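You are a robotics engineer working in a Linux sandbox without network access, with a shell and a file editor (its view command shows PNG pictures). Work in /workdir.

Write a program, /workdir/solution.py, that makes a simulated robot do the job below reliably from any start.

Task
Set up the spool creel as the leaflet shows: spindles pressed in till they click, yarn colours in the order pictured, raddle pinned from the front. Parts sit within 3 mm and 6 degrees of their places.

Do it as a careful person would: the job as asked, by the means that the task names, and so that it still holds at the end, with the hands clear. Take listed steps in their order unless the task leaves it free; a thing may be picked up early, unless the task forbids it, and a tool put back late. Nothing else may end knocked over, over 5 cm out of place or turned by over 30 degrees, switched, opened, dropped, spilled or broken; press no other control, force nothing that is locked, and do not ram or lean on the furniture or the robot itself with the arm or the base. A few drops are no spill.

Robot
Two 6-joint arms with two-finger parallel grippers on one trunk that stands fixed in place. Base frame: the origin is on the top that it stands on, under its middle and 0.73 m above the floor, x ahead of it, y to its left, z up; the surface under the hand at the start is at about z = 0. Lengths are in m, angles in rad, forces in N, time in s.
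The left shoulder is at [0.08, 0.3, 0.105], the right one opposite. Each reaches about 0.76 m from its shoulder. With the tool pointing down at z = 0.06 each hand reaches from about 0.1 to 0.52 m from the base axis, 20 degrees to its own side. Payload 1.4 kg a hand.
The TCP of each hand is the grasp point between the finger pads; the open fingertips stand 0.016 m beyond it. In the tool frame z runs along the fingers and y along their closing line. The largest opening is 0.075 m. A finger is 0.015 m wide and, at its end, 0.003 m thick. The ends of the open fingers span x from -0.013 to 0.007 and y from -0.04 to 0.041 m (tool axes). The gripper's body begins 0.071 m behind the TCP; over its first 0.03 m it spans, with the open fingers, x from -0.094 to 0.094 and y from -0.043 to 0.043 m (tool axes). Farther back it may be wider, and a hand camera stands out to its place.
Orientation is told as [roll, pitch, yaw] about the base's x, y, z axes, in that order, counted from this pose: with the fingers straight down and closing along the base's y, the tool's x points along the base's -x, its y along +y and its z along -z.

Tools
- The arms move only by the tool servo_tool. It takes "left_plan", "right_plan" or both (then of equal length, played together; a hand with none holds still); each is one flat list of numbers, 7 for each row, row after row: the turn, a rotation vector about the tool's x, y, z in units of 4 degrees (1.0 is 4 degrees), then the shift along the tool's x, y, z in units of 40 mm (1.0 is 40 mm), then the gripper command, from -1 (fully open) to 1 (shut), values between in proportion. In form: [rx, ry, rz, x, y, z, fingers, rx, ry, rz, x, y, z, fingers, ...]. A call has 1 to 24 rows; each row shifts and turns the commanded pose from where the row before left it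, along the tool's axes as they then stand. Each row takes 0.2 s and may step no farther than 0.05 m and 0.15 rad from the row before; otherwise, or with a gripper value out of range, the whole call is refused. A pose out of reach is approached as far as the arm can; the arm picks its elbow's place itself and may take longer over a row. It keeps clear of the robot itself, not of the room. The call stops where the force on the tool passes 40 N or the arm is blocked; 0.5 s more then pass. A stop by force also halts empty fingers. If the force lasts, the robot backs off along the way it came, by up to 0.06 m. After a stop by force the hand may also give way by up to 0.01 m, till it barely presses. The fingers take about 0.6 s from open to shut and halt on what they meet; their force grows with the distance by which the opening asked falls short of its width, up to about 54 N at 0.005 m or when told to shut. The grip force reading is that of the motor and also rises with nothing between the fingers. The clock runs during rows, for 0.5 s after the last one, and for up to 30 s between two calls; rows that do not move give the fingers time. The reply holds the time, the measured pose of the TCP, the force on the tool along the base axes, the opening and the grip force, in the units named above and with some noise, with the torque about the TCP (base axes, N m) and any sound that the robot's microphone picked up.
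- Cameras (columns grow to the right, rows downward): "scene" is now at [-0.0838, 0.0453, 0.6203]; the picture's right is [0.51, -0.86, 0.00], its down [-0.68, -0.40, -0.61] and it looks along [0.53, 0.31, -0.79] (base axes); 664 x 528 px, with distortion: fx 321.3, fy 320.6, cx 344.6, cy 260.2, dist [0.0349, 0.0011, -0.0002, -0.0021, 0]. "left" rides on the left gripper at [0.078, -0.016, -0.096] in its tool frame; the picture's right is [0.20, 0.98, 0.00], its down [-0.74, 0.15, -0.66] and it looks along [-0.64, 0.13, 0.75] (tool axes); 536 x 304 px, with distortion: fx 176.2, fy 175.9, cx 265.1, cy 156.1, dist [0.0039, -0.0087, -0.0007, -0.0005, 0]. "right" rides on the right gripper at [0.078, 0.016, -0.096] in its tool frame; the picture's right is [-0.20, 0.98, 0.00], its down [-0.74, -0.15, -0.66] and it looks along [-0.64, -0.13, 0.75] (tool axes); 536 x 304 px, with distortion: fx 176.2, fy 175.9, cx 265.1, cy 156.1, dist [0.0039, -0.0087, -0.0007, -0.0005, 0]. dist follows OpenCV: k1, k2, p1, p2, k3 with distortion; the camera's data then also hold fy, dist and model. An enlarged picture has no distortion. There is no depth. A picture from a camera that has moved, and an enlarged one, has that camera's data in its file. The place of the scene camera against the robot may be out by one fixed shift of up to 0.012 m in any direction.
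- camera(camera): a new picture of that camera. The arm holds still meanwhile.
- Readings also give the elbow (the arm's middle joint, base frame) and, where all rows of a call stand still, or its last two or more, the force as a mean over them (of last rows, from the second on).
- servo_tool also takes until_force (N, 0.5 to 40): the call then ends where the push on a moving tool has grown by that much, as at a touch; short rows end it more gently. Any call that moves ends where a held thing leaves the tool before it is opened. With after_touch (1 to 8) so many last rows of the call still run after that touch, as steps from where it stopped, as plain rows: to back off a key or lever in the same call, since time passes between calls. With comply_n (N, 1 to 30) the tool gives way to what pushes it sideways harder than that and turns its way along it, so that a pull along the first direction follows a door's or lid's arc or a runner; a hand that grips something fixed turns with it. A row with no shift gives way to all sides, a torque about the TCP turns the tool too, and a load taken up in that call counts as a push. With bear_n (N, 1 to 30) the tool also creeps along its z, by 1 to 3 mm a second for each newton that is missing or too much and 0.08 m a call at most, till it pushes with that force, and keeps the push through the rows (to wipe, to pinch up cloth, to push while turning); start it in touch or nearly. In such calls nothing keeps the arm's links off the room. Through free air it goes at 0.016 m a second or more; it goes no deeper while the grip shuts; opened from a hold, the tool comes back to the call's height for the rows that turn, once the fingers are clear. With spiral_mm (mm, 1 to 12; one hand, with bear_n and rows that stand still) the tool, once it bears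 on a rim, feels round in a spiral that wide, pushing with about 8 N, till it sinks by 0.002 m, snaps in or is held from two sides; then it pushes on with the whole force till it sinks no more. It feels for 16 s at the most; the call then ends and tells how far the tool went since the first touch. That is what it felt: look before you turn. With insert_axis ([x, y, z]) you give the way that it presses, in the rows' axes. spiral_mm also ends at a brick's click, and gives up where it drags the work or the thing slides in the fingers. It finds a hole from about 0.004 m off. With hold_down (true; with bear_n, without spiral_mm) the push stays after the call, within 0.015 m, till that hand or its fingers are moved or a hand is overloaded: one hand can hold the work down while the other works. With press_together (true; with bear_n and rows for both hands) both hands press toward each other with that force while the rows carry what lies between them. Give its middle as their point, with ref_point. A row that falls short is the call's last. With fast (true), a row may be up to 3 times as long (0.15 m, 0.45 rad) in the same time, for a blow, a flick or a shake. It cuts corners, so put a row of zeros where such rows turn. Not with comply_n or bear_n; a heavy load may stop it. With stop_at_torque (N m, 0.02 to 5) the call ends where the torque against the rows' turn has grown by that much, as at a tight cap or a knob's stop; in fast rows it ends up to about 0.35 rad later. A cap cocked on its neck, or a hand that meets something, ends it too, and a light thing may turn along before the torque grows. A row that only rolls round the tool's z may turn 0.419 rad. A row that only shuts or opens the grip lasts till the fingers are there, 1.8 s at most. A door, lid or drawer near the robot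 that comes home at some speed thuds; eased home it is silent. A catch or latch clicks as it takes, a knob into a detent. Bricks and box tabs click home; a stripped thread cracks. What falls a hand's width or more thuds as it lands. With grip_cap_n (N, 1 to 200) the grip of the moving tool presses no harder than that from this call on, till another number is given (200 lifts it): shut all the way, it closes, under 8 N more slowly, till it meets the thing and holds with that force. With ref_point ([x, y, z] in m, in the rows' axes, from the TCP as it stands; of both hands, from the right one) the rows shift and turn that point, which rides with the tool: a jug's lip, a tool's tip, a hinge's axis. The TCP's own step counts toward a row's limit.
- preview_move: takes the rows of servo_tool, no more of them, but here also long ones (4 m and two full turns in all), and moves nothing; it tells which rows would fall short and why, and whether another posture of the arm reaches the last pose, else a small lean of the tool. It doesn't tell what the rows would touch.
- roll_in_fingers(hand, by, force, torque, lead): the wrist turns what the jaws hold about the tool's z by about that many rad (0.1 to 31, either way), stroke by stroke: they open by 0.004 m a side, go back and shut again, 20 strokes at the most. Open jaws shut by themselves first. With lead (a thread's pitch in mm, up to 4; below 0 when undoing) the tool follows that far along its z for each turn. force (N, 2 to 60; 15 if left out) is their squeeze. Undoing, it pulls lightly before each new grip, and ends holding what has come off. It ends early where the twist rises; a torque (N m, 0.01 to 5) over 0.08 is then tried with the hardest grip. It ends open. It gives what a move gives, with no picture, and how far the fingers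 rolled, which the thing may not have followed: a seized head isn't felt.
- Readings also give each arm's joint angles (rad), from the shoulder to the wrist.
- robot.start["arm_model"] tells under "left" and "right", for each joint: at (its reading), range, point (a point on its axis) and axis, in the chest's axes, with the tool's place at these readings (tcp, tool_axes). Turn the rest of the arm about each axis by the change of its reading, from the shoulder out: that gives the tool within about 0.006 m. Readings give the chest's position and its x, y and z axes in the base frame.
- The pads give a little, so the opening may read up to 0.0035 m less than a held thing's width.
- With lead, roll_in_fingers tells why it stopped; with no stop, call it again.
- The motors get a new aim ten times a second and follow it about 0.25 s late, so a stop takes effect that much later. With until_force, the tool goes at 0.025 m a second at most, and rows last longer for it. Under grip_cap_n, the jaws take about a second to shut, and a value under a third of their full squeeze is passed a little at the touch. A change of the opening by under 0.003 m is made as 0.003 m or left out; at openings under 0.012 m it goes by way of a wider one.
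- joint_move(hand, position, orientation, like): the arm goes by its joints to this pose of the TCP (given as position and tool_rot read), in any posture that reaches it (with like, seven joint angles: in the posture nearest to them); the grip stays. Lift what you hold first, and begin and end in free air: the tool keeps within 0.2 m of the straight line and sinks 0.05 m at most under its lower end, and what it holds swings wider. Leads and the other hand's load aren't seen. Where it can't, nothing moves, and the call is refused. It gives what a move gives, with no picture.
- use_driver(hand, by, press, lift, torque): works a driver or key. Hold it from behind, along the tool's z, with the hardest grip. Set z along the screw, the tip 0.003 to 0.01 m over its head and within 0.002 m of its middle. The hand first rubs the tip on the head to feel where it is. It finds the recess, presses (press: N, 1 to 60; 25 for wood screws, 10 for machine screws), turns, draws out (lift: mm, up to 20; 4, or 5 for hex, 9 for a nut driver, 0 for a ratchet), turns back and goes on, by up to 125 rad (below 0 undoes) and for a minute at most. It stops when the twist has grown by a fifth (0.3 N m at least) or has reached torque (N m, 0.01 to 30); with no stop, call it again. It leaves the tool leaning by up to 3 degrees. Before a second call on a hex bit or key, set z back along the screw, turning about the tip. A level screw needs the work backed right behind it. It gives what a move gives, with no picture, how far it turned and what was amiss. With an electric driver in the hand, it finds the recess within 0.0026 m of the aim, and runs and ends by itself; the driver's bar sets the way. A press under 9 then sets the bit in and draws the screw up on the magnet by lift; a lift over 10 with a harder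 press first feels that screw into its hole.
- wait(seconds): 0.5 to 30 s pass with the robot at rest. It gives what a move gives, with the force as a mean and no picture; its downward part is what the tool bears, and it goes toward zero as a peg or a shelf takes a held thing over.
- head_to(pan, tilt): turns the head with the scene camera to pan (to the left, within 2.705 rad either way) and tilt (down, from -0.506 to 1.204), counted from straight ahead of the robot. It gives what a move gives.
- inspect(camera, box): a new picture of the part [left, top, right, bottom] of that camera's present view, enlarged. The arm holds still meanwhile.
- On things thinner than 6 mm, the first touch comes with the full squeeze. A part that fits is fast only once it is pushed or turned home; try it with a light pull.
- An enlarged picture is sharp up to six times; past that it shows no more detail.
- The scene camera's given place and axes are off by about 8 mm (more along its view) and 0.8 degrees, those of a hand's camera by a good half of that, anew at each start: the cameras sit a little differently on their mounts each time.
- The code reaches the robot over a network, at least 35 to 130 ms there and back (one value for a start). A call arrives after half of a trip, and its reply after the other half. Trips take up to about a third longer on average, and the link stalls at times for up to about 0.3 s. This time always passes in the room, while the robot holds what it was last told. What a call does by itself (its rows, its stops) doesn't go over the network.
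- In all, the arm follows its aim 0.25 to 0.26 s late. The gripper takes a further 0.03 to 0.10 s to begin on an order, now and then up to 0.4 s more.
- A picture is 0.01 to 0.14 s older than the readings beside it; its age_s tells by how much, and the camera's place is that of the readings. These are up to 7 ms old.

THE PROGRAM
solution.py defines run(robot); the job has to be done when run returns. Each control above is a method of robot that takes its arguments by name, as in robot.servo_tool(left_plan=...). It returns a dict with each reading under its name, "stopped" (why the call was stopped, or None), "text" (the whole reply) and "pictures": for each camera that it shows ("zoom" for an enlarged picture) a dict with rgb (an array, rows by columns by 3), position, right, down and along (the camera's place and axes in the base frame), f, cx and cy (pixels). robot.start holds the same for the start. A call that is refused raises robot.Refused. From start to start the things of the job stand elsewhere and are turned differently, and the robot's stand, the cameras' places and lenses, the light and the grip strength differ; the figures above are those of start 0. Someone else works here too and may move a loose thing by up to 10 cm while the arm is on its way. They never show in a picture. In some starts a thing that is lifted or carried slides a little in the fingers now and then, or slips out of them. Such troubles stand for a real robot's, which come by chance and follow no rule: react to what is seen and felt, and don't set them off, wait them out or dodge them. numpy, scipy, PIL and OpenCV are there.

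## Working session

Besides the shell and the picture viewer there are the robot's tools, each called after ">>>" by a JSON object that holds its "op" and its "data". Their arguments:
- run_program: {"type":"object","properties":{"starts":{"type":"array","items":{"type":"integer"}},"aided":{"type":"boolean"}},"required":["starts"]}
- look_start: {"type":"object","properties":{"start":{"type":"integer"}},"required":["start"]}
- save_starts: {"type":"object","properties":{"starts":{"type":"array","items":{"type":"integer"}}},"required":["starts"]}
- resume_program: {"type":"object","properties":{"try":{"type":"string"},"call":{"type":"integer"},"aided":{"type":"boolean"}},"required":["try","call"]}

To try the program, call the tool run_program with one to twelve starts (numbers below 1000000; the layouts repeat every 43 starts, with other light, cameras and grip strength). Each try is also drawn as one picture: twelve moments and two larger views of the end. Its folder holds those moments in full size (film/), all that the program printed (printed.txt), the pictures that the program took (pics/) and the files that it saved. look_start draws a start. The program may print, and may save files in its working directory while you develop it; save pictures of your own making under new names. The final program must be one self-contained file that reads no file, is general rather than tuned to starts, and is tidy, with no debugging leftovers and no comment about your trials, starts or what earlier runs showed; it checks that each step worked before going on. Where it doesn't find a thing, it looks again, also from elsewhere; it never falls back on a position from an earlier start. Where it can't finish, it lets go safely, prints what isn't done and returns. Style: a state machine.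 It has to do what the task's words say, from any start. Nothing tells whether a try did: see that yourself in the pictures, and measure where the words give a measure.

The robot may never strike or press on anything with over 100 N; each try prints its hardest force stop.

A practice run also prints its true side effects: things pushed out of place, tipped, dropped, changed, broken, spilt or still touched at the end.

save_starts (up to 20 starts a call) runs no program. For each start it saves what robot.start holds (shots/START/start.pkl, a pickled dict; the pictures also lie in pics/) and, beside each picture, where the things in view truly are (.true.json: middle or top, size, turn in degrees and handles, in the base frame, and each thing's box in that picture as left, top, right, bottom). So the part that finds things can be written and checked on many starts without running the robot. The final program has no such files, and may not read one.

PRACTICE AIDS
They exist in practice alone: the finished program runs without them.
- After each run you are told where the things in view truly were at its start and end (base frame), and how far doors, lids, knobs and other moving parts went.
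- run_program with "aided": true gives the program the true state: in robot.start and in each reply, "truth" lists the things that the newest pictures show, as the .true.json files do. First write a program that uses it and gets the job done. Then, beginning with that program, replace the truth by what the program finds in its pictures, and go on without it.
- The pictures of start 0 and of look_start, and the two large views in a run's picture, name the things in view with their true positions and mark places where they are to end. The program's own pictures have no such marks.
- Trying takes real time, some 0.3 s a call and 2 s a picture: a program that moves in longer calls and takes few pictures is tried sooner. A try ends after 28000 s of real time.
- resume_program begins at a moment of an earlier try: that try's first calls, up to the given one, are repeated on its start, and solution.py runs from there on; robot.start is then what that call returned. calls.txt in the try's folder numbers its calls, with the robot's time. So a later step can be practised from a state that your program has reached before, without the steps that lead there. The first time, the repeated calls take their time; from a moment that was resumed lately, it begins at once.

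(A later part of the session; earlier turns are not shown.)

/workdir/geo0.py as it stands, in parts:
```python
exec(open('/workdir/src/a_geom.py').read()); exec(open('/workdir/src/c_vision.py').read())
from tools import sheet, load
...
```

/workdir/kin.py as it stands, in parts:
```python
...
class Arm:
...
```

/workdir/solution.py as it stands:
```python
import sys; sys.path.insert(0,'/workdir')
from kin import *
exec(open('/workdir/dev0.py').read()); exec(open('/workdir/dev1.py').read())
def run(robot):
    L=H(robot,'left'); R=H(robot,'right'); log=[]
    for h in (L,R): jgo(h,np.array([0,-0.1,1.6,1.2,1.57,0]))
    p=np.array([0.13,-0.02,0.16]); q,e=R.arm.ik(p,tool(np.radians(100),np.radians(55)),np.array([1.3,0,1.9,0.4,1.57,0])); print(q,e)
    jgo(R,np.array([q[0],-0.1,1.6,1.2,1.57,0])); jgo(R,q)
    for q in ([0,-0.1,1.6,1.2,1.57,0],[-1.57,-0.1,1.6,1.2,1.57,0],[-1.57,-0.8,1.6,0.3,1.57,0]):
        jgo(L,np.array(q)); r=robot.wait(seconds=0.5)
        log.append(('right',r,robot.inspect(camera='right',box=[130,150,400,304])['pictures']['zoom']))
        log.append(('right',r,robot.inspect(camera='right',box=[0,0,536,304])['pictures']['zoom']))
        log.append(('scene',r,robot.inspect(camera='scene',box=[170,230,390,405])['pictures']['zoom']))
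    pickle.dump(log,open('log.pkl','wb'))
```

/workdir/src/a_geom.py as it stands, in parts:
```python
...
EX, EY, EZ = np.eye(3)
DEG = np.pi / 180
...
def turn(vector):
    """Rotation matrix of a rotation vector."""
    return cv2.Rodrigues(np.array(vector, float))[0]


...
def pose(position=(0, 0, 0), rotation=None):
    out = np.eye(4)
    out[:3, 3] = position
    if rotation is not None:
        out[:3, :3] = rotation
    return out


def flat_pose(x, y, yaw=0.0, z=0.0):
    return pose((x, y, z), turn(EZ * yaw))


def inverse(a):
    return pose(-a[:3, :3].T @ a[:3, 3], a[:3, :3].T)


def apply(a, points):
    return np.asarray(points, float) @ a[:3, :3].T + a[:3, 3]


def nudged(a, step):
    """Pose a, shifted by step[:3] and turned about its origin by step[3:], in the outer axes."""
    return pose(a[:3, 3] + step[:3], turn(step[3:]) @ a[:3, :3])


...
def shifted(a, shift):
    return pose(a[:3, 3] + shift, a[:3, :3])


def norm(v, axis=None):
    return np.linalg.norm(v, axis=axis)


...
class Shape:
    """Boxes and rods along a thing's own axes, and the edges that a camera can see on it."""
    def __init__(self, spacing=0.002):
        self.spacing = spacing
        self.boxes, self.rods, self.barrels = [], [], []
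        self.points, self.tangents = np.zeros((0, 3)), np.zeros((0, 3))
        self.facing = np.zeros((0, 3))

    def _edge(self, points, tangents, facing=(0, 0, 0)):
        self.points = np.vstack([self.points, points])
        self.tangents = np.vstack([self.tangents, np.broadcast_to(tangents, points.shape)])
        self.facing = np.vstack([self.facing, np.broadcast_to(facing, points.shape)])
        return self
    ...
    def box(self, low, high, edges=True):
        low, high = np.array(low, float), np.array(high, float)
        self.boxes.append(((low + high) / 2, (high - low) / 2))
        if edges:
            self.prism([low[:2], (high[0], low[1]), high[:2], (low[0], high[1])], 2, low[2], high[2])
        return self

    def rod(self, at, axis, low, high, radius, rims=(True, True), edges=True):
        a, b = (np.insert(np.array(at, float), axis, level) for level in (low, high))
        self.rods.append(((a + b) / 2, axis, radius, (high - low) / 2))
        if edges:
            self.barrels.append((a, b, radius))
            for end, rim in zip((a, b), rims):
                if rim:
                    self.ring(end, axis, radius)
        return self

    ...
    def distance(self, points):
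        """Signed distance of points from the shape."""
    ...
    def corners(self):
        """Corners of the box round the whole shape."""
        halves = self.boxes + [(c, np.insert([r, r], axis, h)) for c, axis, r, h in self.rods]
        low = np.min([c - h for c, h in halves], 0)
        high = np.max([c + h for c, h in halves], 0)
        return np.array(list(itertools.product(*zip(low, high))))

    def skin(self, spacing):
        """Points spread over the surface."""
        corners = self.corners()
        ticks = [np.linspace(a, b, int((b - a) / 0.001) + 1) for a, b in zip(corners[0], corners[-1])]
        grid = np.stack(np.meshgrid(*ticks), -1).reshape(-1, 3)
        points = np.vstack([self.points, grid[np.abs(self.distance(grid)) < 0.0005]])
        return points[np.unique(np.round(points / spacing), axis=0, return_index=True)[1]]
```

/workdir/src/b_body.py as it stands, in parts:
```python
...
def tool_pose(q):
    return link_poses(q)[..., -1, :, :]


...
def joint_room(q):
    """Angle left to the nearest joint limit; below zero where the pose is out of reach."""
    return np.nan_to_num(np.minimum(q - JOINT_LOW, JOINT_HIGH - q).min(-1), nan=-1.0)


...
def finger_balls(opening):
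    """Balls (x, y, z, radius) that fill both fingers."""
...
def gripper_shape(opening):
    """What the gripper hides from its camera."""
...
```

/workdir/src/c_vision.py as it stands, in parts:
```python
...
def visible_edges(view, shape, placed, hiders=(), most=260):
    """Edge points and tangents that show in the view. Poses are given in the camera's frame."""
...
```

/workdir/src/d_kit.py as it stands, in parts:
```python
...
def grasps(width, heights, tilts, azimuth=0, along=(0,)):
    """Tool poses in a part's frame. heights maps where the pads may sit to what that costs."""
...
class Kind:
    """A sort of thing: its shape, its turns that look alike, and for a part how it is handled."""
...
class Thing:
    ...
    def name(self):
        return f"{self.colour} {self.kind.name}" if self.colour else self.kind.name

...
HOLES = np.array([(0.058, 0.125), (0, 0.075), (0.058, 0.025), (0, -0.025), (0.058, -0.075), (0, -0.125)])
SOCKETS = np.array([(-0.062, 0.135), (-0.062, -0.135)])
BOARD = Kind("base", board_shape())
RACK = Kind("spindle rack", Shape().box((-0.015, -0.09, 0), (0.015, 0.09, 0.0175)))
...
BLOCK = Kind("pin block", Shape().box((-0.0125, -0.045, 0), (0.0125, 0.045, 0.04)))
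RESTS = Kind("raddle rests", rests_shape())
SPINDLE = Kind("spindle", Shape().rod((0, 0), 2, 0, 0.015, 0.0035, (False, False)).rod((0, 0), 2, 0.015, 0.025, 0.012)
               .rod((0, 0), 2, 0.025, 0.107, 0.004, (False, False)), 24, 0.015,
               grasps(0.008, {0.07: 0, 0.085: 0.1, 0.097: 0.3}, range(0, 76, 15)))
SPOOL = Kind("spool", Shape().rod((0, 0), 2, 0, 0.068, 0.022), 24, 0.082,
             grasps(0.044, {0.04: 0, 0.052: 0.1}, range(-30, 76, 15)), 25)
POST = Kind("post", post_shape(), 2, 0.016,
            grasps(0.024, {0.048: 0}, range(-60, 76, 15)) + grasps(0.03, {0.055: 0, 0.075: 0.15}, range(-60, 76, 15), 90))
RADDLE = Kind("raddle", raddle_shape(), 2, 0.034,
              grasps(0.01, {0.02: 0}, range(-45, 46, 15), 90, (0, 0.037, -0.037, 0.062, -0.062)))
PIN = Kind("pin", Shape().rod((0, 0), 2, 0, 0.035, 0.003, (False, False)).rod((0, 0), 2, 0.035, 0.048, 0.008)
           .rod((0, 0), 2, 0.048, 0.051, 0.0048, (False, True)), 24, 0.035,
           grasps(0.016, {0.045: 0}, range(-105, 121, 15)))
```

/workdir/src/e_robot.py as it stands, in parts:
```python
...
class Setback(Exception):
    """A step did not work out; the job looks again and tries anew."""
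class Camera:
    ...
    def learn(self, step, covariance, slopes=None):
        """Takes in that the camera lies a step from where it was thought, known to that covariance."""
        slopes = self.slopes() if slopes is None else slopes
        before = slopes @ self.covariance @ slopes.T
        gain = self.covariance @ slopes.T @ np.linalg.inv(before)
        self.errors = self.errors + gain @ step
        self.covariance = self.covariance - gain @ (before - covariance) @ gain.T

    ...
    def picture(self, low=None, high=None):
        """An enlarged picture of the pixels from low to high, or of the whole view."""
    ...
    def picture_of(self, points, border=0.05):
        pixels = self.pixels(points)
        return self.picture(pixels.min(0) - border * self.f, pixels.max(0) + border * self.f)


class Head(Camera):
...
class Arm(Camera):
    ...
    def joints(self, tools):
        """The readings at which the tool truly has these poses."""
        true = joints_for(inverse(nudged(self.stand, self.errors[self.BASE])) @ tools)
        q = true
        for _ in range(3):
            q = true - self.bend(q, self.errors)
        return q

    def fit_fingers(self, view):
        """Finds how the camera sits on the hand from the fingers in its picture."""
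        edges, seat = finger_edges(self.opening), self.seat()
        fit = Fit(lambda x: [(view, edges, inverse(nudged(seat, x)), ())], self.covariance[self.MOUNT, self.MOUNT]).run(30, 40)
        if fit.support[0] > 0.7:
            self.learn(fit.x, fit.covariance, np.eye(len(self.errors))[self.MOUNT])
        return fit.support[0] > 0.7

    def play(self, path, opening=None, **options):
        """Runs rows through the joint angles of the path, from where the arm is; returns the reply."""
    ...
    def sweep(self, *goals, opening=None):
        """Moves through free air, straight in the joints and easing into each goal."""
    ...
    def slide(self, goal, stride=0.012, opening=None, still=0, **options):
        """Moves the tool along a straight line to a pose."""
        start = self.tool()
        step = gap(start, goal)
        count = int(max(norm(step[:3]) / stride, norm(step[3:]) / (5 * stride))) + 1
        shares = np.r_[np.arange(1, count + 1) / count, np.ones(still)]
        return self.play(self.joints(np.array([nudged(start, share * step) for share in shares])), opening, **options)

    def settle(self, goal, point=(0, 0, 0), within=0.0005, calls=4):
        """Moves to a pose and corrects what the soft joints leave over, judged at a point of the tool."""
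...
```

```bash
cd /workdir; cat > src/f_plan.py <<'E'


# ----------------------------------------------------------------------------------------------
# Planning: how to hold a part, and ways that keep clear of everything
# ----------------------------------------------------------------------------------------------

FAR = 0.03
STANDOFF = 0.05
SLACK = 0.018
RELEASE = 0.008
MAST = Shape().rod((0, 0), 2, 0, 0.06, 0.06).rod((0, 0), 2, 0, 0.7, 0.032)
TUCKED = np.array([0, -0.25, 0.05, 1.3, 0, 0])

Place = collections.namedtuple("Place", "pose way seat")
Hold = collections.namedtuple("Hold", "arm grasp cost tool")


class Room:
    """Everything that an arm has to keep clear of."""

    def __init__(self, arms):
        self.arms, self.things, self.clutter = arms, [], None

    def clearance(self, arm, q, opening, load=None, skip=(), seats=()):
        """Least distance of the arm from anything, for each row of q. load is a kind and its grip.

        Things in skip are left out, and the load may touch its seats and the table that they are on.
        """
        links = arm.links(q)
        sets = [(5, finger_balls(opening)), (5, arm.balls)]
        if load:
            sets.append((5, np.c_[apply(load[1], load[0].balls[:, :3]), load[0].balls[:, 3]]))
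        sets += list(LINK_BALLS.items())
        points = np.concatenate([balls[:, :3] @ links[:, k, :3, :3].transpose(0, 2, 1) + links[:, k, None, :3, 3] for k, balls in sets], 1)
        radii = np.concatenate([balls[:, 3] for _, balls in sets])
        ends = np.cumsum([len(balls) for _, balls in sets])
        own = np.ones(len(radii), bool)
        own[ends[1]:ends[2]] = not load
        least = np.minimum(np.where(own | (not seats), points[..., 2] - radii, FAR).min(1), FAR)

        hand = ends[2 if load else 1]
        for k in (0, 1):
            local = (points[:, :hand] - links[:, k, None, :3, 3]) @ links[:, k, :3, :3]
            near = np.flatnonzero((norm(local[..., :2], -1) < 0.13).ravel())
            np.minimum.at(least, near // hand, LINKS[k].distance(local.reshape(-1, 3)[near]) - radii[near % hand])

        others = [(thing.kind.shape, thing.pose, thing in seats) for thing in self.things if thing not in skip]
        others += [(shape, link, False) for other in self.arms if other is not arm for shape, link in zip(LINKS, other.links())]
        flat, count = points.reshape(-1, 3), len(radii)
        for shape, placed, seat in others + [(MAST, np.eye(4), False)]:
            corners = apply(placed, shape.corners())
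            near = np.arange(len(flat))
            for axis in (1, 0, 2):
                values, reach = flat[near, axis], radii[near % count] + FAR
                near = near[(values > corners[:, axis].min() - reach) & (values < corners[:, axis].max() + reach)]
            near = near[own[near % count]] if seat else near
            if len(near):
                np.minimum.at(least, near // count, shape.distance(apply(inverse(placed), flat[near])) - radii[near % count])
        if self.clutter:
            least = np.minimum(least, (self.clutter.distance(flat).reshape(-1, count) - radii).min(1))
        return least

    def holds(self, arm, part, grasp, place, grip=None, opening=None):
        """Tool poses that hold the part at a place, one for each turn that looks alike, and their costs."""
        grip = inverse(grasp.tool) if grip is None else grip
        opening = grasp.width + RELEASE if opening is None else opening
        tools = place.pose @ part.kind.turns @ inverse(grip)
        backed = np.stack([tools @ pose(-EZ * STANDOFF * share) for share in (0, 0.3, 0.6, 1)], 1)
        lifted = np.stack([tools + pose(place.way * share) - np.eye(4) for share in (0, 0.3, 0.6, 1)], 1)
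        q = arm.joints(np.concatenate([backed, lifted], 1))
        room = joint_room(q).min(1)
        costs = np.full(len(tools), np.inf)
        good = (room > 0.04) & (np.nan_to_num(q[..., 2], nan=-9).min(1) > -1.05) & (np.abs(np.diff(q[:, :4], axis=1)).max((1, 2)) < 0.5)
        if good.any():
            empty = self.clearance(arm, q[good, :4].reshape(-1, 6), opening, skip=[part])
            laden = self.clearance(arm, q[good, 4:].reshape(-1, 6), grasp.width, (part.kind, grip), [part], place.seat)
            clear = np.minimum(empty, laden).reshape(-1, 4).min(1)
            at = q[good, 0]
            costs[good] = np.where(clear > 0.0015, 0.012 / (clear.clip(0) + 0.001), np.inf) + 0.06 / room[good].clip(0, 0.3) \
                + 0.15 * at[:, 5] ** 2 + 0.4 * at[:, 4] ** 2 + 0.5 * np.minimum(at[:, 2] + 0.3, 0) ** 2
        return tools, costs

    def options(self, part, place, picking):
        """The best hold of the part at a place, for each arm and grasp."""
        found = []
        for arm, grasp in itertools.product(self.arms, part.kind.grasps):
            tools, costs = self.holds(arm, part, grasp, place, opening=grasp.width + SLACK if picking else None)
            found.append(Hold(arm, grasp, costs.min(), tools[costs.argmin()]))
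        return found

    @staticmethod
    def raised(arm, q, height):
        """Joint angles with the tool so much higher, leaning outward as far as it needs to."""
        tool = shifted(arm.tool(q), EZ * height)
        across = np.array([np.sin(q[0]), -np.cos(q[0]), 0])
        found = arm.joints(np.array([nudged(tool, np.r_[0, 0, 0, across * lean]) for lean in np.arange(0, 1.2, 0.1)]))
        return next((row for row in found if joint_room(row) > 0.04), q)

    def way(self, arm, goal, opening):
        """Joint angles to pass through so as to reach the goal, or None."""
        start, load = arm.q, arm.held and (arm.held.kind, arm.grip)
        skip = [arm.held] if arm.held else []
        ends = np.array([start, goal])
        end_room, end_at = self.clearance(arm, ends, opening, load, skip), arm.tool(ends)[:, :3, 3]
        lowest = np.vstack([apply(arm.grip, arm.held.kind.corners) if load else np.zeros((0, 3)), [EZ * FINGERTIP]])

        def heights(q):
            tools = arm.tool(q)
            return (lowest @ tools[:, 2, :3].T + tools[:, 2, 3]).min(0)

        def judge(vias):
            legs = list(itertools.pairwise([start, *vias, goal]))
            lengths = [np.abs((b - a) * (0.5, 0.5, 0.4, 0.25, 0.2, 0.15)).sum() for a, b in legs]
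            q = np.vstack([np.linspace(a, b, int(length / 0.025) + 3) for (a, b), length in zip(legs, lengths)])
            away = arm.tool(q)[:, None, :3, 3] - end_at
            wanted = np.minimum(0.02, (end_room + 0.2 * norm(away, -1)).min(1) - 0.002)
            short = np.maximum(wanted - self.clearance(arm, q, opening, load, skip), 0)
            low = np.minimum(0.1, (heights(ends) + norm(away[..., :2], -1)).min(1) - 0.01) - heights(q)
            return sum(lengths) + 0.1 * len(vias) + 8 * max(low.max(), 0) + 30 * short.sum() + 5 * short.any(), not short.any(), vias

        def tucked(q):
            return np.r_[q[0], TUCKED[1:]]

        ups = [[self.raised(arm, q, height) for height in (0.05, 0.1, 0.15)] for q in ends]
        choices = [[]] + [[q] for q in ups[0] + ups[1]] + [[a, b] for a in ups[0] for b in ups[1]]
        choices += [[ups[0][k], tucked(start), tucked(goal), ups[1][k]] for k in (0, 1)]
        choices += [[ups[0][1], tucked((start + goal) / 2), ups[1][1]]]
        judged = [judge([])]
        if not judged[0][1] or judged[0][0] > 0.3:
            judged += [judge(vias) for vias in choices[1:]]
        random = np.random.default_rng(len(self.things))
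        for _ in range(250):
            judged.sort(key=lambda entry: entry[0])
            if judged[0][1]:
                return [*judged[0][2], goal]
            vias = np.array(judged[random.integers(min(4, len(judged)))][2] or [(start + goal) / 2])
            vias = vias + random.normal(0, random.choice((0.08, 0.25)), vias.shape) * (random.random((len(vias), 1)) < 0.6)
            judged.append(judge(list(np.clip(vias, JOINT_LOW + 0.2, JOINT_HIGH - 0.05))))
        return None
E
python3 - <<'E'
a=open('/workdir/src/a_geom.py').read()
a=a.replace('''        halves = self.boxes + [(c, np.insert([r, r], axis, h)) for c, axis, r, h in self.rods]
        low = np.min([c - h for c, h in halves], 0)
        high = np.max([c + h for c, h in halves], 0)
        return np.array(list(itertools.product(*zip(low, high))))
''','''        return np.array(list(itertools.product(*zip(self.low, self.high))))
''')
a=a.replace('''        self.facing = np.zeros((0, 3))
''','''        self.facing = np.zeros((0, 3))
        self.low, self.high = np.full(3, np.inf), np.full(3, -np.inf)

    def _fill(self, low, high):
        self.low, self.high = np.minimum(self.low, low), np.maximum(self.high, high)
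''')
a=a.replace('''        self.boxes.append(((low + high) / 2, (high - low) / 2))
''','''        self.boxes.append(((low + high) / 2, (high - low) / 2))
        self._fill(low, high)
''')
a=a.replace('''        self.rods.append(((a + b) / 2, axis, radius, (high - low) / 2))
''','''        self.rods.append(((a + b) / 2, axis, radius, (high - low) / 2))
        self._fill(a - np.insert([radius] * 2, axis, 0), b + np.insert([radius] * 2, axis, 0))
''')
a=a.replace('''        corners = self.corners()
        ticks = [np.linspace(a, b, int((b - a) / 0.001) + 1) for a, b in zip(corners[0], corners[-1])]
''','''        ticks = [np.linspace(a, b, int((b - a) / 0.001) + 1) for a, b in zip(self.low, self.high)]
''')
open('/workdir/src/a_geom.py','w').write(a)
E
cat > stub.py <<'E'
import json,pickle
def truth(s):
    T={}
    for c in ['scene','left','right']:
        for t in json.load(open(f'/workdir/shots/{s%43}/pics/000_{c}.true.json'))['things']: T[(t['name'],tuple(t['centre']))]=t
    return list(T.values())
def true_things(s):
    T=truth(s); s%=43
    pin=[t['centre'] for t in T if t['name']=='locking pin']
    bx=pin[0][0]+0.062; by=round((pin[0][1]+0.353-0.01)/0.05)*0.05+0.01 if len(pin)==2 or s!=99 else 0
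    B=flat_pose(bx,by)
    out=[Thing(k,B@flat_pose(x,y)) for k,x,y in [(BOARD,0,0),(RACK,.055,-.3),(RACK,.125,-.3),(HOLDER,-.066,-.257),(BLOCK,-.058,-.38),(RESTS,.15,0)]]
    out+=[Thing(SPINDLE,B@flat_pose(x,y,0,0.003)) for x in (.055,.125) for y in (-.23,-.3,-.37)]
    out+=[Thing(PIN,B@pose((-0.037,y,0.0265),turn(EY*-87*DEG))) for y in (-.353,-.407)]
    for t in T:
        c=np.array(t['centre'])
        if 'warp' in t['name']: out.append(Thing(SPOOL,flat_pose(c[0],c[1]),t['name'].split()[0]))
        if 'raddle' in t['name']: out.append(Thing(RADDLE,flat_pose(c[0],c[1],(t['yaw']+90)*DEG,c[2]-0.025)))
        if 'post' in t['name'] and t['tilt']==0: out.append(Thing(POST,flat_pose(c[0],c[1],(t['yaw']+90)*DEG)))
    return B,out
E
cat > t_plan.py <<'E'
for f in 'a_geom b_body c_vision d_kit e_robot f_plan'.split(): exec(open(f'/workdir/src/{f}.py').read())
exec(open('stub.py').read())
import time,sys
class R: pass
print({k.name:(len(k.grasps),len(k.balls)) for k in (SPINDLE,SPOOL,POST,RADDLE,PIN)},len(finger_balls(0.03)))
for s in map(int,sys.argv[1:]):
    r=R(); r.start=pickle.load(open(f'shots/{s}/start.pkl','rb'))
    arms=[Arm(r,'left'),Arm(r,'right')]; room=Room(arms); B,room.things=true_things(s)
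    leaf=Kind('leaflet',Shape().box((0,-.21,0),(0.05,.21,.27)))
    room.things.append(Thing(leaf,B@pose((0.215,-0.02,0),turn(EY*19*DEG))))
    for a in arms: a.q=np.r_[a.sign*2.3,0.2,0,1.0,0,0]
    of=lambda k:[t for t in room.things if t.kind is k]
    board=of(BOARD)[0]; fix=[t for t in room.things if t.kind in(BOARD,RACK,BLOCK,RESTS)]
    line=[]; t0=time.time()
    def do(part,src,dst):
        A=room.options(part,src,True); Bq=room.options(part,dst,False)
        c=[a.cost+b.cost+a.grasp.cost for a,b in zip(A,Bq)]; k=int(np.argmin(c))
        g=A[k].grasp; tilt=np.degrees(np.arctan2(-g.tool[2,0],-g.tool[2,2]))
        line.append('%s%d:%.1f'%(A[k].arm.name[0].upper(),round(tilt),c[k]) if np.isfinite(c[k]) else 'XX(%.0f,%.0f)'%(min(a.cost for a in A),min(a.cost for a in Bq)))
        part.pose=dst.pose
    for p,h in zip(of(SPINDLE),HOLES): do(p,Place(p.pose,EZ*0.027,fix),Place(B@flat_pose(*h,0,0.009),EZ*0.03,fix))
    line.append('|')
    for col,h in zip('blue orange cream green yellow red'.split(),HOLES):
        for p in of(SPOOL):
            if p.colour==col: do(p,Place(p.pose,EZ*0.02,fix),Place(B@flat_pose(*h,0,0.034),EZ*0.094,of(SPINDLE)))
    line.append('|')
    for p,h in zip(of(POST),SOCKETS): do(p,Place(p.pose,EZ*0.02,fix),Place(B@flat_pose(*h,0,0.008),EZ*0.03,fix))
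    for h in SOCKETS[len(of(POST)):]: room.things.append(Thing(POST,B@flat_pose(*h,0,0.008)))
    line.append('|')
    p=of(RADDLE)[0]; do(p,Place(p.pose,EZ*0.025,fix),Place(B@flat_pose(-0.062,0,0,0.061),EZ*0.045,of(POST)))
    line.append('|')
    for p,h in zip(of(PIN),SOCKETS): do(p,Place(p.pose,p.pose[:3,2]*0.043,fix),Place(B@pose((-0.042,h[1],0.081),turn(-EY*90*DEG)),-EX*0.043,of(POST)+of(RADDLE)))
    print(s,'%.2f %.2f'%tuple(B[:2,3]),' '.join(line),'%.0fs'%(time.time()-t0))
E
python3 t_plan.py 0 1 2 3 5 6 8 9 13 25 35 40
```

```text
{'spindle': (18, 29), 'spool': (16, 162), 'post': (30, 131), 'raddle': (19, 399), 'pin': (16, 27)} 102
0 0.31 0.36 L30:1.2 L30:1.2 L15:1.2 L30:1.2 L15:1.2 L30:1.2 | L15:2.1 L15:2.1 L45:2.5 L30:2.1 L30:2.1 L45:2.2 | L30:1.8 L15:2.7 | L0:2.7 | XX(inf,inf) XX(inf,inf) 7s
1 0.26 0.31 L30:1.2 L30:1.2 L15:1.2 L15:1.2 L15:1.2 R30:1.2 | L15:2.1 L15:2.1 L15:2.1 L30:2.1 L15:2.1 L15:2.4 | L15:1.9 L30:1.8 | L0:5.1 | XX(inf,inf) XX(inf,inf) 7s
2 0.31 0.21 L30:1.2 L30:1.2 R45:1.2 L30:1.2 R45:1.2 R30:1.2 | L30:2.2 L15:2.2 L15:2.1 L15:2.1 L15:2.3 L45:2.1 | R60:3.9 | L0:2.7 | XX(inf,inf) XX(inf,inf) 8s
3 0.31 0.16 L30:1.2 L30:1.3 R45:1.2 L45:1.2 R30:1.2 R30:1.2 | L15:2.1 R60:2.7 L15:2.1 L15:2.1 L30:2.1 L30:2.1 | L0:1.7 L30:2.3 | L0:2.7 | XX(inf,inf) XX(inf,inf) 8s
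5 0.21 0.21 L30:1.3 R45:1.4 R45:1.3 L15:1.2 L30:1.2 R30:1.2 | L15:2.1 L15:2.5 L15:2.1 L30:2.1 L15:2.2 L15:2.1 | XX(1,2) R30:1.8 | R30:2.5 | XX(inf,inf) XX(inf,inf) 8s
6 0.26 0.21 L30:1.2 L30:1.3 R45:1.2 L30:1.2 L30:1.2 R30:1.2 | L15:2.1 L15:2.2 L15:2.1 L30:2.1 L30:2.1 L15:2.1 | L0:1.8 L30:2.5 | L0:4.0 | XX(inf,inf) XX(inf,inf) 8s
8 0.31 0.26 L30:1.2 L30:1.2 L30:1.2 L30:1.2 L30:1.2 R30:1.2 | L30:2.1 L15:2.9 L15:2.1 L30:2.1 L30:2.1 L15:2.1 | L15:1.5 R30:2.0 | L-15:6.9 | XX(inf,inf) XX(inf,inf) 8s
9 0.31 -0.24 R30:1.2 R30:1.2 R15:1.2 R30:1.2 R15:1.2 R30:1.2 | R30:2.1 R30:2.1 R30:2.3 R30:2.1 R30:2.2 R15:2.1 | R0:1.6 R0:2.7 | L45:3.6 | XX(inf,inf) XX(inf,inf) 8s
13 0.31 -0.04 R30:1.2 R30:1.2 R30:1.2 R30:1.2 R15:1.2 R30:1.2 | L30:2.1 L15:2.3 L30:2.1 L30:2.3 R30:2.1 L45:2.2 | R15:2.2 R30:1.7 | L30:3.4 | XX(inf,inf) XX(inf,inf) 9s
25 0.31 0.11 L45:1.2 R45:1.2 R45:1.2 L45:1.2 R45:1.3 R30:1.2 | L30:2.4 L15:2.3 L15:2.1 L15:2.1 L30:2.2 L45:2.2 | R45:2.2 R30:1.8 | L45:5.8 | XX(inf,inf) XX(inf,inf) 8s
35 0.31 0.06 L45:1.2 R45:1.2 R30:1.2 R45:1.2 R15:1.2 R30:1.2 | L15:2.1 R45:2.1 L30:2.1 L15:2.2 L30:2.2 L45:2.1 | R45:2.2 L30:2.1 | L15:2.6 | XX(inf,inf) XX(inf,inf) 8s
40 0.26 0.41 L30:1.2 L30:1.2 L30:1.2 L15:1.2 L15:1.2 L15:1.2 | L15:2.2 L15:2.1 L45:2.2 L30:2.1 L30:2.1 L30:2.1 | L0:1.9 R45:2.0 | L0:2.6 | XX(inf,inf) XX(inf,inf) 6s
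```

```bash
cd /workdir; python3 - <<'E'
a=open('src/d_kit.py').read()
a=a.replace('''grasps(0.016, {0.045: 0}, range(-105, 121, 15)))''','''grasps(0.016, {0.0505: 0, 0.0525: 0.3, 0.055: 0.8}, range(-60, 31, 10)) + grasps(0.016, {0.048: 0, 0.051: 0.5}, range(60, 121, 10)))''')
open('src/d_kit.py','w').write(a)
E
cat > t_pin.py <<'E'
for f in 'a_geom b_body c_vision d_kit e_robot f_plan'.split(): exec(open(f'/workdir/src/{f}.py').read())
exec(open('stub.py').read())
import time,sys
class R: pass
seen=set()
for s in range(43):
    r=R(); r.start=pickle.load(open(f'shots/{s}/start.pkl','rb'))
    arms=[Arm(r,'left'),Arm(r,'right')]; room=Room(arms); B,room.things=true_things(s)
    key=tuple(B[:2,3].round(2))
    if key in seen: continue
    seen.add(key)
    for a in arms: a.q=np.r_[a.sign*2.3,0.2,0,1.0,0,0]
    room.things=[t for t in room.things if t.kind not in (SPOOL,SPINDLE,POST,RADDLE)]
    room.things+=[Thing(SPINDLE,B@flat_pose(*h,0,0.009)) for h in HOLES]+[Thing(SPOOL,B@flat_pose(*h,0,0.034)) for h in HOLES]+[Thing(POST,B@flat_pose(*h,0,0.008)) for h in SOCKETS]+[Thing(RADDLE,B@flat_pose(-0.062,0,0,0.061))]
    of=lambda k:[t for t in room.things if t.kind is k]
    fix=[t for t in room.things if t.kind in(BOARD,RACK,BLOCK,RESTS)]
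    def tl(g): return round(np.degrees(np.arctan2(-g.tool[2,0],-g.tool[2,2])))
    def show(O):
        d={}
        for o in O:
            if np.isfinite(o.cost): k=o.arm.name[0].upper()+str(tl(o.grasp)); d[k]=min(d.get(k,99),o.cost+o.grasp.cost)
        return d
    P=[show(room.options(p,Place(p.pose,p.pose[:3,2]*0.043,fix),True)) for p in of(PIN)]
    print(s,key,'pick',[' '.join(p) for p in P] if '-v' in sys.argv else '')
    for h in SOCKETS:
        D=show(room.options(of(PIN)[0],Place(B@pose((-0.042,h[1],0.081),turn(-EY*90*DEG)),-EX*0.043,of(POST)+of(RADDLE)),False))
        print('    y=%.3f'%(h[1]+key[1]),' '.join('%s:%.1f%s'%(k,v,'*'*sum(k in p for p in P)) for k,v in D.items()))
E
python3 t_pin.py
```

```text
0 (np.float64(0.31), np.float64(0.36)) pick 
    y=0.495 L-50:2.8 L-40:3.0 L-30:3.4 L-60:3.3** L-20:5.1 L20:3.8 L30:3.9 L60:5.6 L70:4.5** L80:4.2**
    y=0.225 L-50:3.0 L-40:3.7 L-60:3.5** R-50:3.0 R-60:3.5** R90:2.9** R100:3.5 R70:4.2** R80:3.4** R110:4.9
1 (np.float64(0.26), np.float64(0.31)) pick 
    y=0.445 L-50:3.1 L-60:3.7** L20:3.8 L30:3.8 L90:3.6** L60:5.6 L70:4.3 L80:3.7
    y=0.175 L-50:3.3 L-60:3.7** L20:3.9 L30:4.2 L60:5.8 L70:4.4 L80:3.9 R-60:4.3** R90:2.8** R100:3.4** R110:4.7
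2 (np.float64(0.31), np.float64(0.21)) pick 
    y=0.345 R100:3.9
    y=0.075 L-50:2.9** L-40:3.0** L-60:3.3** L60:5.6 L70:4.4** L80:3.8** R-50:3.0** R-60:3.4** R90:3.1 R70:4.2** R80:3.4* R100:3.9
3 (np.float64(0.31), np.float64(0.16)) pick 
    y=0.295 R90:2.9 R80:3.4 R100:4.9
    y=0.025 L90:3.4** L60:5.6 L70:4.3** L80:3.6** R-50:4.6** R-60:4.9** R90:3.2 R70:4.3* R80:3.5 R100:5.2
5 (np.float64(0.21), np.float64(0.21)) pick 
    y=0.345 
    y=0.075 L-60:3.8 L90:2.8 L60:5.4 L70:4.2 L80:3.3 L100:3.6**
6 (np.float64(0.26), np.float64(0.21)) pick 
    y=0.345 
    y=0.075 L-50:3.1 L-40:4.3 L-60:3.4** L90:3.1** L60:5.5 L70:4.2 L80:3.4 L100:4.5** R90:3.3* R100:3.6 R110:7.0
8 (np.float64(0.31), np.float64(0.26)) pick 
    y=0.395 L-50:3.8** L-40:5.3** L-60:3.8** L60:6.2 L70:5.6**
    y=0.125 L-50:2.8** L-40:3.0** L-30:3.4 L-60:3.3** L30:3.9 L60:5.7 L70:4.6** L80:4.3** R-50:3.0** R-60:3.4** R90:2.9 R100:3.7 R70:4.3** R80:3.4**
9 (np.float64(0.31), np.float64(-0.24)) pick 
    y=-0.105 L-50:3.0 L-60:3.4 L90:3.0 L100:3.8 L70:4.2 L80:3.4 R-50:2.8** R-40:3.0** R-30:3.4* R-60:3.3** R30:4.2 R60:5.6** R70:4.5** R80:4.2**
    y=-0.375 R-60:4.4**
13 (np.float64(0.31), np.float64(-0.04)) pick 
    y=0.095 L-50:2.8 L-40:3.0 L-30:4.1 L-60:3.3 L30:4.1 L60:5.6 L70:4.5 L80:4.0 R-50:3.0** R-60:3.5** R90:3.1 R70:4.2** R80:3.5* R100:4.4
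    y=-0.175 L-50:3.0 L-60:3.5 L90:3.0 L70:4.3 L80:3.4 L100:3.8 R-50:2.7** R-40:2.9** R-30:3.6** R-60:3.2** R20:3.8 R30:3.9 R60:5.8** R70:4.8**
15 (np.float64(0.31), np.float64(0.11)) pick 
    y=0.245 L-60:4.2* R-50:3.0* R-60:3.5* R90:2.9 R70:4.2 R80:3.4* R100:3.7
    y=-0.025 L-50:5.5* L90:3.2* L70:4.3* L80:3.5* R-60:3.3* R90:3.4 R60:5.6* R70:4.3 R80:3.6*
35 (np.float64(0.31), np.float64(0.06)) pick 
    y=0.195 L-50:2.7 L-40:3.1 L-30:4.5 L-60:3.2 L20:3.8 L60:6.0 L70:5.1 R-50:3.0 R-60:3.5* R90:2.9 R70:4.3 R80:3.4 R100:3.8
    y=-0.075 L-50:3.0 L-60:3.4 L90:3.1* L70:4.2 L80:3.5 R-50:2.9 R-40:3.0 R-60:3.3* R60:5.6 R70:4.4 R80:3.8
40 (np.float64(0.26), np.float64(0.41)) pick 
    y=0.545 L-50:3.1 L-40:3.4 L-60:3.5* L20:3.7 L30:3.7 L90:3.0** L60:5.5 L70:4.2 L80:3.4* L100:4.1**
    y=0.275 R-60:5.0* R90:2.8** R100:3.4** R110:4.6*
```

```bash
cd /workdir; cat > src/g_look.py <<'E'


# ----------------------------------------------------------------------------------------------
# Measuring things whose place is roughly known
# ----------------------------------------------------------------------------------------------

FIXTURES = (BOARD, RACK, HOLDER, BLOCK, RESTS)


def sliding(thing, shift, spin=0.0):
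    """Spreads of a thing that may lie elsewhere on its level and be turned on it."""
    upright = thing.kind.round and abs(thing.pose[2, 2]) > 0.9
    return np.array([shift, shift, 0, 0, 0, 0 if upright else spin])


def wobbling(shift, lean):
    """Spreads of a thing that may be off in every way."""
    return np.array([shift] * 3 + [lean] * 3)


class Sight:
    """One picture, fitted to the camera's error, the loose things' poses and the grip of a held one.

    loose maps things to their spreads in the room's axes, gripped are those of the held part in
    the tool's axes, and marks are things whose poses are taken as known.
    """

    def __init__(self, room, camera, view, loose=None, gripped=None, marks=None):
        self.camera, self.view, self.loose = camera, view, dict(loose or {})
        self.held = camera.held if gripped is not None else None
        self.marks = [t for t in room.things if t.kind in FIXTURES and t not in self.loose] if marks is None else marks
        self.eye = camera.eye()
        spreads = list(self.loose.values()) + ([gripped] if self.held else [])
        self.used = np.r_[np.ones(6), *spreads] > 0
        covariance = np.diag(np.r_[np.zeros(6), *spreads] ** 2)
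        covariance[:6, :6] = camera.spread()
        self.covariance = covariance[self.used][:, self.used]

        back = inverse(self.eye)
        self.hiders = [(t, t.kind.shape, back @ t.pose, 0.0005) for t in room.things if self.shows(t.corners())]
        for arm in room.arms:
            if arm is camera:
                self.hiders.append((arm, gripper_shape(arm.opening), inverse(arm.seat()), 0.0005))
            else:
                self.hiders += [(arm, shape, back @ link, 0.004) for shape, link in zip(LINKS, arm.links())
                                if self.shows(apply(link, shape.corners()))]
        self.things = list(self.loose) + ([self.held] if self.held else []) + [t for t in self.marks if self.shows(t.corners())]
        self.fit, self.support, self.count = None, {}, {}

    def shows(self, corners):
        local = apply(inverse(self.eye), corners)
        pixels = self.view.pixels(local)
        return local[:, 2].max() > 0 and (pixels.max(0) > -20).all() and (pixels.min(0) < self.view.size + 20).all()

    def state(self, x):
        """The camera's pose, the loose things' poses and the grip at the parameters x."""
        steps = np.zeros(len(self.used))
        steps[self.used] = x
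        steps = steps.reshape(-1, 6)
        poses = {t: nudged(t.pose @ pose(t.kind.middle), step) @ pose(-t.kind.middle) for t, step in zip(self.loose, steps[1:])}
        grip = self.held and nudged(pose(PAD), steps[-1]) @ pose(-PAD) @ self.camera.grip
        return nudged(self.eye, steps[0]), poses, grip

    def scene(self, x):
        eye, poses, grip = self.state(x)
        placed = {t: inverse(eye) @ poses.get(t, t.pose) for t in self.things}
        if self.held:
            placed[self.held] = inverse(self.camera.seat()) @ grip
        return [(self.view, t.kind.shape, placed[t], [(shape, placed.get(owner, at), grow) for owner, shape, at, grow in self.hiders if owner is not t])
                for t in self.things]

    def run(self):
        spread = 0.0
        for x in np.linalg.cholesky(self.covariance).T:
            moves = [self.view.pixels(apply(a[2], t.kind.middle)) - self.view.pixels(apply(b[2], t.kind.middle))
                     for t, a, b in zip(self.things, self.scene(0.01 * x), self.scene(0 * x))]
            spread = spread + (norm(np.array(moves), 1) / 0.01) ** 2
        reach = np.clip(2.5 * np.sqrt(np.min(spread) if not self.loose and not self.held else np.max(spread[:len(self.loose) + bool(self.held)])), 8, 70)
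        self.fit = Fit(self.scene, self.covariance).run(int(reach), 12 if reach < 20 else 40)
        self.support, self.count = dict(zip(self.things, self.fit.support)), dict(zip(self.things, self.fit.counts))
        trace_sight(self, reach)  #DEV
        return self

    def sees(self, thing, least=0.55):
        return self.count.get(thing, 0) >= 12 and self.support[thing] >= least

    def keep(self):
        """Takes over what the fit has found."""
        eye, poses, grip = self.state(self.fit.x)
        self.camera.learn(self.fit.x[:6], self.fit.covariance[:6, :6])
        self.view.eye = eye
        for thing, placed in poses.items():
            thing.pose = placed
        if self.held:
            self.camera.grip = grip
        if getattr(self.camera, "held", None):
            self.camera.held.pose = self.camera.tool() @ self.camera.grip
E
cat > dev_trace.py <<'E'
import sys, os, time, pickle
np.set_printoptions(precision=2,suppress=True,linewidth=200)
_log=open('out.txt','w',buffering=1); _n={'pic':0,'call':0,'t':0}
def note(*a): print('[%d %.0fs]'%(_n['call'],_n['t']),*a,file=_log)
def trace_call(arm,path,options,reply):
    _n['t']=reply['t']
    e=gap(tool_pose(path[-1]),arm.read)
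    extra={k:v for k,v in reply.items() if not k.startswith(('left_','right_','chest','head')) and k not in('t','text','pictures','stopped')}
    if options or reply['stopped'] or extra or VERBOSE:
        note('  ',arm.name[0],len(path),'rows',options or '','err',e[:3]*1000,'%.1fdeg'%(norm(e[3:])/DEG),'F',arm.force,'w %.1f'%(arm.opening*1000),'g',reply[arm.name+'_grasp_force'],reply['stopped'] or '',extra or '')
def trace_sight(s,reach):
    v=s.view; im=cv2.resize(v.rgb,None,fx=1.5,fy=1.5,interpolation=cv2.INTER_CUBIC)
    for view,shape,P,h in s.scene(s.fit.x):
        pts,_=visible_edges(view,shape,P,h,600)
        for u in view.pixels(apply(P,pts)): cv2.circle(im,tuple((((u+.5)*1.5-.5)*16).astype(int).tolist()),12,(0,255,255),-1,cv2.LINE_AA,4)
    _n['pic']+=1; cv2.putText(im,str(_n['pic']),(4,18),0,0.6,(255,0,255),2); cv2.imwrite('fit%03d.jpg'%_n['pic'],im[:,:,::-1],[1,85])
    x=np.zeros(len(s.used)); x[s.used]=s.fit.x; x=x.reshape(-1,6)*np.r_[[1000]*3,[1/DEG]*3]
    note('   pic',_n['pic'],s.camera.name[0],'f%d r%d'%(v.f,reach),' '.join('%s %.2f/%d'%(t.kind.name.split()[-1],s.support[t],s.count[t]) for t in s.things if s.count[t]),'|',' '.join(str(r.round(1)) for r in x))
class Counting:
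    def __init__(s,r): s._r=r; s.start=r.start; s.Refused=r.Refused
    def __getattr__(s,k):
        f=getattr(s._r,k)
        def g(**kw):
            _n['call']+=1; return f(**kw)
        return g
VERBOSE=True
START=int(os.getcwd().split('start')[-1].split('_')[0]) if 'start' in os.getcwd() else 0
E
cat > exp_common.py <<'E'
class Job:
    def __init__(s,robot):
        s.robot=robot; s.arms=[Arm(robot,'left'),Arm(robot,'right')]; s.room=Room(s.arms); s.head=Head(robot)
        s.B,s.room.things=true_things(START); s.board=s.of(BOARD)[0]
        leaf=Kind('leaflet',Shape().box((0,-.21,0),(0.05,.21,.27)))
        s.room.things.append(Thing(leaf,s.B@pose((0.205,-0.02,0),turn(EY*19*DEG))))
        s.fix=[t for t in s.room.things if t.kind in FIXTURES]
    def of(s,k): return [t for t in s.room.things if t.kind is k]
    def travel(s,arm,q,opening=None):
        t=time.time(); w=s.room.way(arm,q,arm.asked if opening is None else opening)
        note('way',None if w is None else len(w),'%.1fs'%(time.time()-t))
        if w is None: raise Setback('no way')
        arm.sweep(*w,opening=opening)
    def park(s,arm): s.travel(arm,np.r_[arm.sign*2.3,0.2,0,1.1,0,0])
    def calibrate(s,arm):
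        c=apply(s.B,(0,-0.08,0))-arm.stand[:3,3]; az=np.arctan2(c[1],c[0]); far=norm(c)
        for k,(da,q1,q2,q3,q4,q5) in enumerate([(0,-0.1,0.05,1.2,0,0),(0.2,0.25,-0.2,0.9,-0.4,0.7),(-0.2,0.0,0.1,0.9,0.4,-0.7)]):
            q=np.array([az+da,q1+0.2*(far>0.5),q2,q3-0.4*(far>0.5),q4,q5]); s.travel(arm,q)
            if k==0: note('fingers',arm.fit_fingers(arm.picture(np.array([130,90]),np.array([400,243]))),arm.errors[arm.MOUNT]*1000)
            v=arm.picture_of(s.board.corners(),0.15)
            g=Sight(s.room,arm,v).run()
            if g.sees(s.board): g.keep()
    def look(s,arm,points,loose=None,gripped=None,marks=None,border=0.05):
        g=Sight(s.room,arm,arm.picture_of(points,border),loose,gripped,marks).run()
        ok=all(g.sees(t) for t in g.things[:len(g.loose)+bool(g.held)])
        if ok: g.keep()
        else: note('NOT SEEN')
        return ok
    def choose(s,part,src,dst,side=None,test=None):
        A=s.room.options(part,src,True); Bq=s.room.options(part,dst,False)
        c=[a.cost+b.cost+a.grasp.cost+(0 if side in(None,a.arm.name) and (test is None or test(a.grasp)) else 100) for a,b in zip(A,Bq)]; k=int(np.argmin(c))
        g=A[k].grasp; note('choose',part.name,A[k].arm.name,'tilt',round(tilt_of(g)),apply(g.tool,PAD)*1000,g.width,A[k].cost,Bq[k].cost)
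        return A[k],Bq[k]
    def pick(s,part,hold,src,spread=None):
        arm=hold.arm; rel=inverse(part.pose)@hold.tool
        s.travel(arm,arm.joints(hold.tool@pose(-EZ*STANDOFF)),hold.grasp.width+SLACK)
        for back in (0.015,0):
            s.look(arm,part.corners(),{part:sliding(part,0.002,0.05) if spread is None else spread},border=0.12)
            arm.settle(part.pose@rel@pose(-EZ*back),within=0.001 if back else 0.0006)
        s.look(arm,part.corners(),{part:sliding(part,0.001,0.02) if spread is None else spread},border=0.12)
        arm.settle(part.pose@rel,within=0.0006)
        note('pre-close',gap(arm.tool(),part.pose@rel)*1000)
        arm.play(np.array([arm.q]*3),0,grip_cap_n=part.kind.squeeze)
        arm.held,arm.grip=part,inverse(rel)
        arm.slide(shifted(arm.tool(),src.way))
        s.look(arm,part.corners(),None,np.array([.002,.0005,.002,.01,.04,.01]))
        note('grip off',gap(inverse(rel),arm.grip)*1000)
    def align(s,arm,goal,height,marks,loose=None,tol=0.0004,n=3,aims=None):
        part=arm.held
        for k in range(n):
            want=goal@pose(EZ*height)
            arm.settle(want@inverse(arm.grip),arm.grip[:3,3],within=tol)
            pts=np.vstack([part.corners() if aims is None else apply(part.pose,aims),goal[:3,3]])
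            s.look(arm,pts,loose,np.array([.001,.0003,.001,.005,.015,.005]),marks,0.1)
            e=gap(np.eye(4),inverse(want)@part.pose)
            note('align h',height,'off',e[:3]*1000,e[3:]/DEG)
            if norm(e[:2])<1.5*tol: break
    def goal_of(s,hold): return hold.tool@inverse(hold.grasp.tool)
    def where(s,arm,goal):
        e=gap(np.eye(4),inverse(goal)@arm.held.pose); note('   at',e[:3]*1000,e[3:]/DEG); return e
    def release(s,arm,hold):
        arm.play(np.array([arm.q]*3),hold.grasp.width+RELEASE); arm.held=None
        arm.slide(arm.tool()@pose(-EZ*STANDOFF))
def tilt_of(g): return np.degrees(np.arctan2(-g.tool[2,0],-g.tool[2,2]))
E
cat > exp1.py <<'E'
def run(robot):
    j=Job(Counting(robot))
    for a in j.arms: a.sweep(np.array([0,-0.1,0.03,1.2,0,0]))
    L,R=j.arms
    j.park(R); j.calibrate(L)
    for k,(p,h) in enumerate(list(zip(j.of(SPINDLE),HOLES))[:3]):
        src=Place(p.pose,EZ*0.027,j.fix); dst=Place(j.B@flat_pose(*h,0,0.009),EZ*0.03,j.fix)
        a,b=j.choose(p,src,dst,'left')
        j.pick(p,a,src); goal=j.goal_of(b)
        j.travel(L,L.joints(goal@pose(EZ*0.035)@inverse(L.grip)))
        j.align(L,goal,0.026,[j.board],n=1,tol=0.001)
        j.align(L,goal,0.018,[j.board])
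        cmd=0
        for i in range(9):
            t=L.tool(); r=L.slide(shifted(t,-EZ*0.003),still=2); j.where(L,goal)
            if r['stopped'] or L.force[2]>30: break
        j.look(L,np.vstack([p.corners()]),None,np.array([.001,.0003,.001,.005,.015,.005]),[j.board],0.1); j.where(L,goal)
        print(r['text'] if k==0 else '')
        j.release(L,b)
        j.look(L,p.corners(),{p:wobbling(0.002,0.02)},None,[j.board]); e=gap(goal,p.pose); note('final',e[:3]*1000,e[3:]/DEG)
E
cat > build.sh <<'E'
#!/bin/bash
# build.sh expN.py  -> dev solution with an experiment
cd /workdir
cat src/[a-g]_*.py dev_trace.py stub.py exp_common.py $1 > solution.py
python3 -m py_compile solution.py
E
chmod +x build.sh; ./build.sh exp1.py
```

```text
(no output)
```

>>> {"op": "run_program", "data": {"starts": [0]}}

```text
start 0: the program crashed; ended at 0 s after 1 calls; force stops 0; side effects: none; picture: runs/014_start0/film.png
truly, at the start (base frame, m): blue warp spool middle [0.327, 0.695, 0.034], turned -92.0 degrees; orange warp spool middle [0.136, 0.556, 0.034], turned -98.0 degrees; cream warp spool middle [0.49, 0.687, 0.034], turned -93.0 degrees; green warp spool middle [0.102, 0.663, 0.034], turned 119.0 degrees; yellow warp spool middle [0.268, 0.574, 0.034], turned -91.0 degrees; red warp spool middle [0.506, 0.609, 0.034], turned 124.0 degrees; forked post middle [0.45, -0.089, 0.043], turned 79.0 degrees; forked post middle [0.247, -0.087, 0.043], turned 136.0 degrees; raddle middle [0.458, 0.36, 0.027], turned -90.0 degrees; locking pin middle [0.246, 0.007, 0.028], turned -90.0 degrees; locking pin middle [0.246, -0.047, 0.028], turned -90.0 degrees; spool spindle middle [0.363, 0.13, 0.057], turned -90.0 degrees; spool spindle middle [0.363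, 0.06, 0.057], turned -90.0 degrees; spool spindle middle [0.363, -0.01, 0.057], turned -90.0 degrees; spool spindle middle [0.433, 0.13, 0.057], turned -90.0 degrees; spool spindle middle [0.433, 0.06, 0.057], turned -90.0 degrees
truly, at the end (base frame, m): blue warp spool middle [0.327, 0.695, 0.034], turned -92.0 degrees; orange warp spool middle [0.136, 0.556, 0.034], turned -98.0 degrees; cream warp spool middle [0.49, 0.687, 0.034], turned -93.0 degrees; green warp spool middle [0.102, 0.663, 0.034], turned 119.0 degrees; yellow warp spool middle [0.268, 0.574, 0.034], turned -91.0 degrees; red warp spool middle [0.506, 0.609, 0.034], turned 124.0 degrees; forked post middle [0.45, -0.089, 0.043], turned 79.0 degrees; forked post middle [0.247, -0.087, 0.043], turned 136.0 degrees; raddle middle [0.458, 0.36, 0.027], turned -90.0 degrees; locking pin middle [0.246, 0.007, 0.028], turned -90.0 degrees; locking pin middle [0.246, -0.047, 0.028], turned -90.0 degrees; spool spindle middle [0.363, 0.13, 0.057], turned -90.0 degrees; spool spindle middle [0.363, 0.06, 0.057], turned -90.0 degrees; spool spindle middle [0.363, -0.01, 0.057], turned -90.0 degrees; spool spindle middle [0.433, 0.13, 0.057], turned -90.0 degrees; spool spindle middle [0.433, 0.06, 0.057], turned -90.0 degrees
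Traceback (most recent call last):
  File "solution.py", line 1139, in run
    for a in j.arms: a.sweep(np.array([0,-0.1,0.03,1.2,0,0]))
                     ~~~~~~~^^^^^^^^^^^^^^^^^^^^^^^^^^^^^^^^^
  File "solution.py", line 767, in sweep
    reply = self.play(self.q + (3 * shares ** 2 - 2 * shares ** 3) * (goal - self.q), opening)
  File "solution.py", line 751, in play
    reply = self.robot.servo_tool(**{self.name + "_plan": [float(v) for v in rows]}, **options)
  File "solution.py", line 1049, in g
    _n['call']+=1; return f(**kw)
                          ~^^^^^^
Refused: -1.0026666666666668 is not a number from -1 to 1
```

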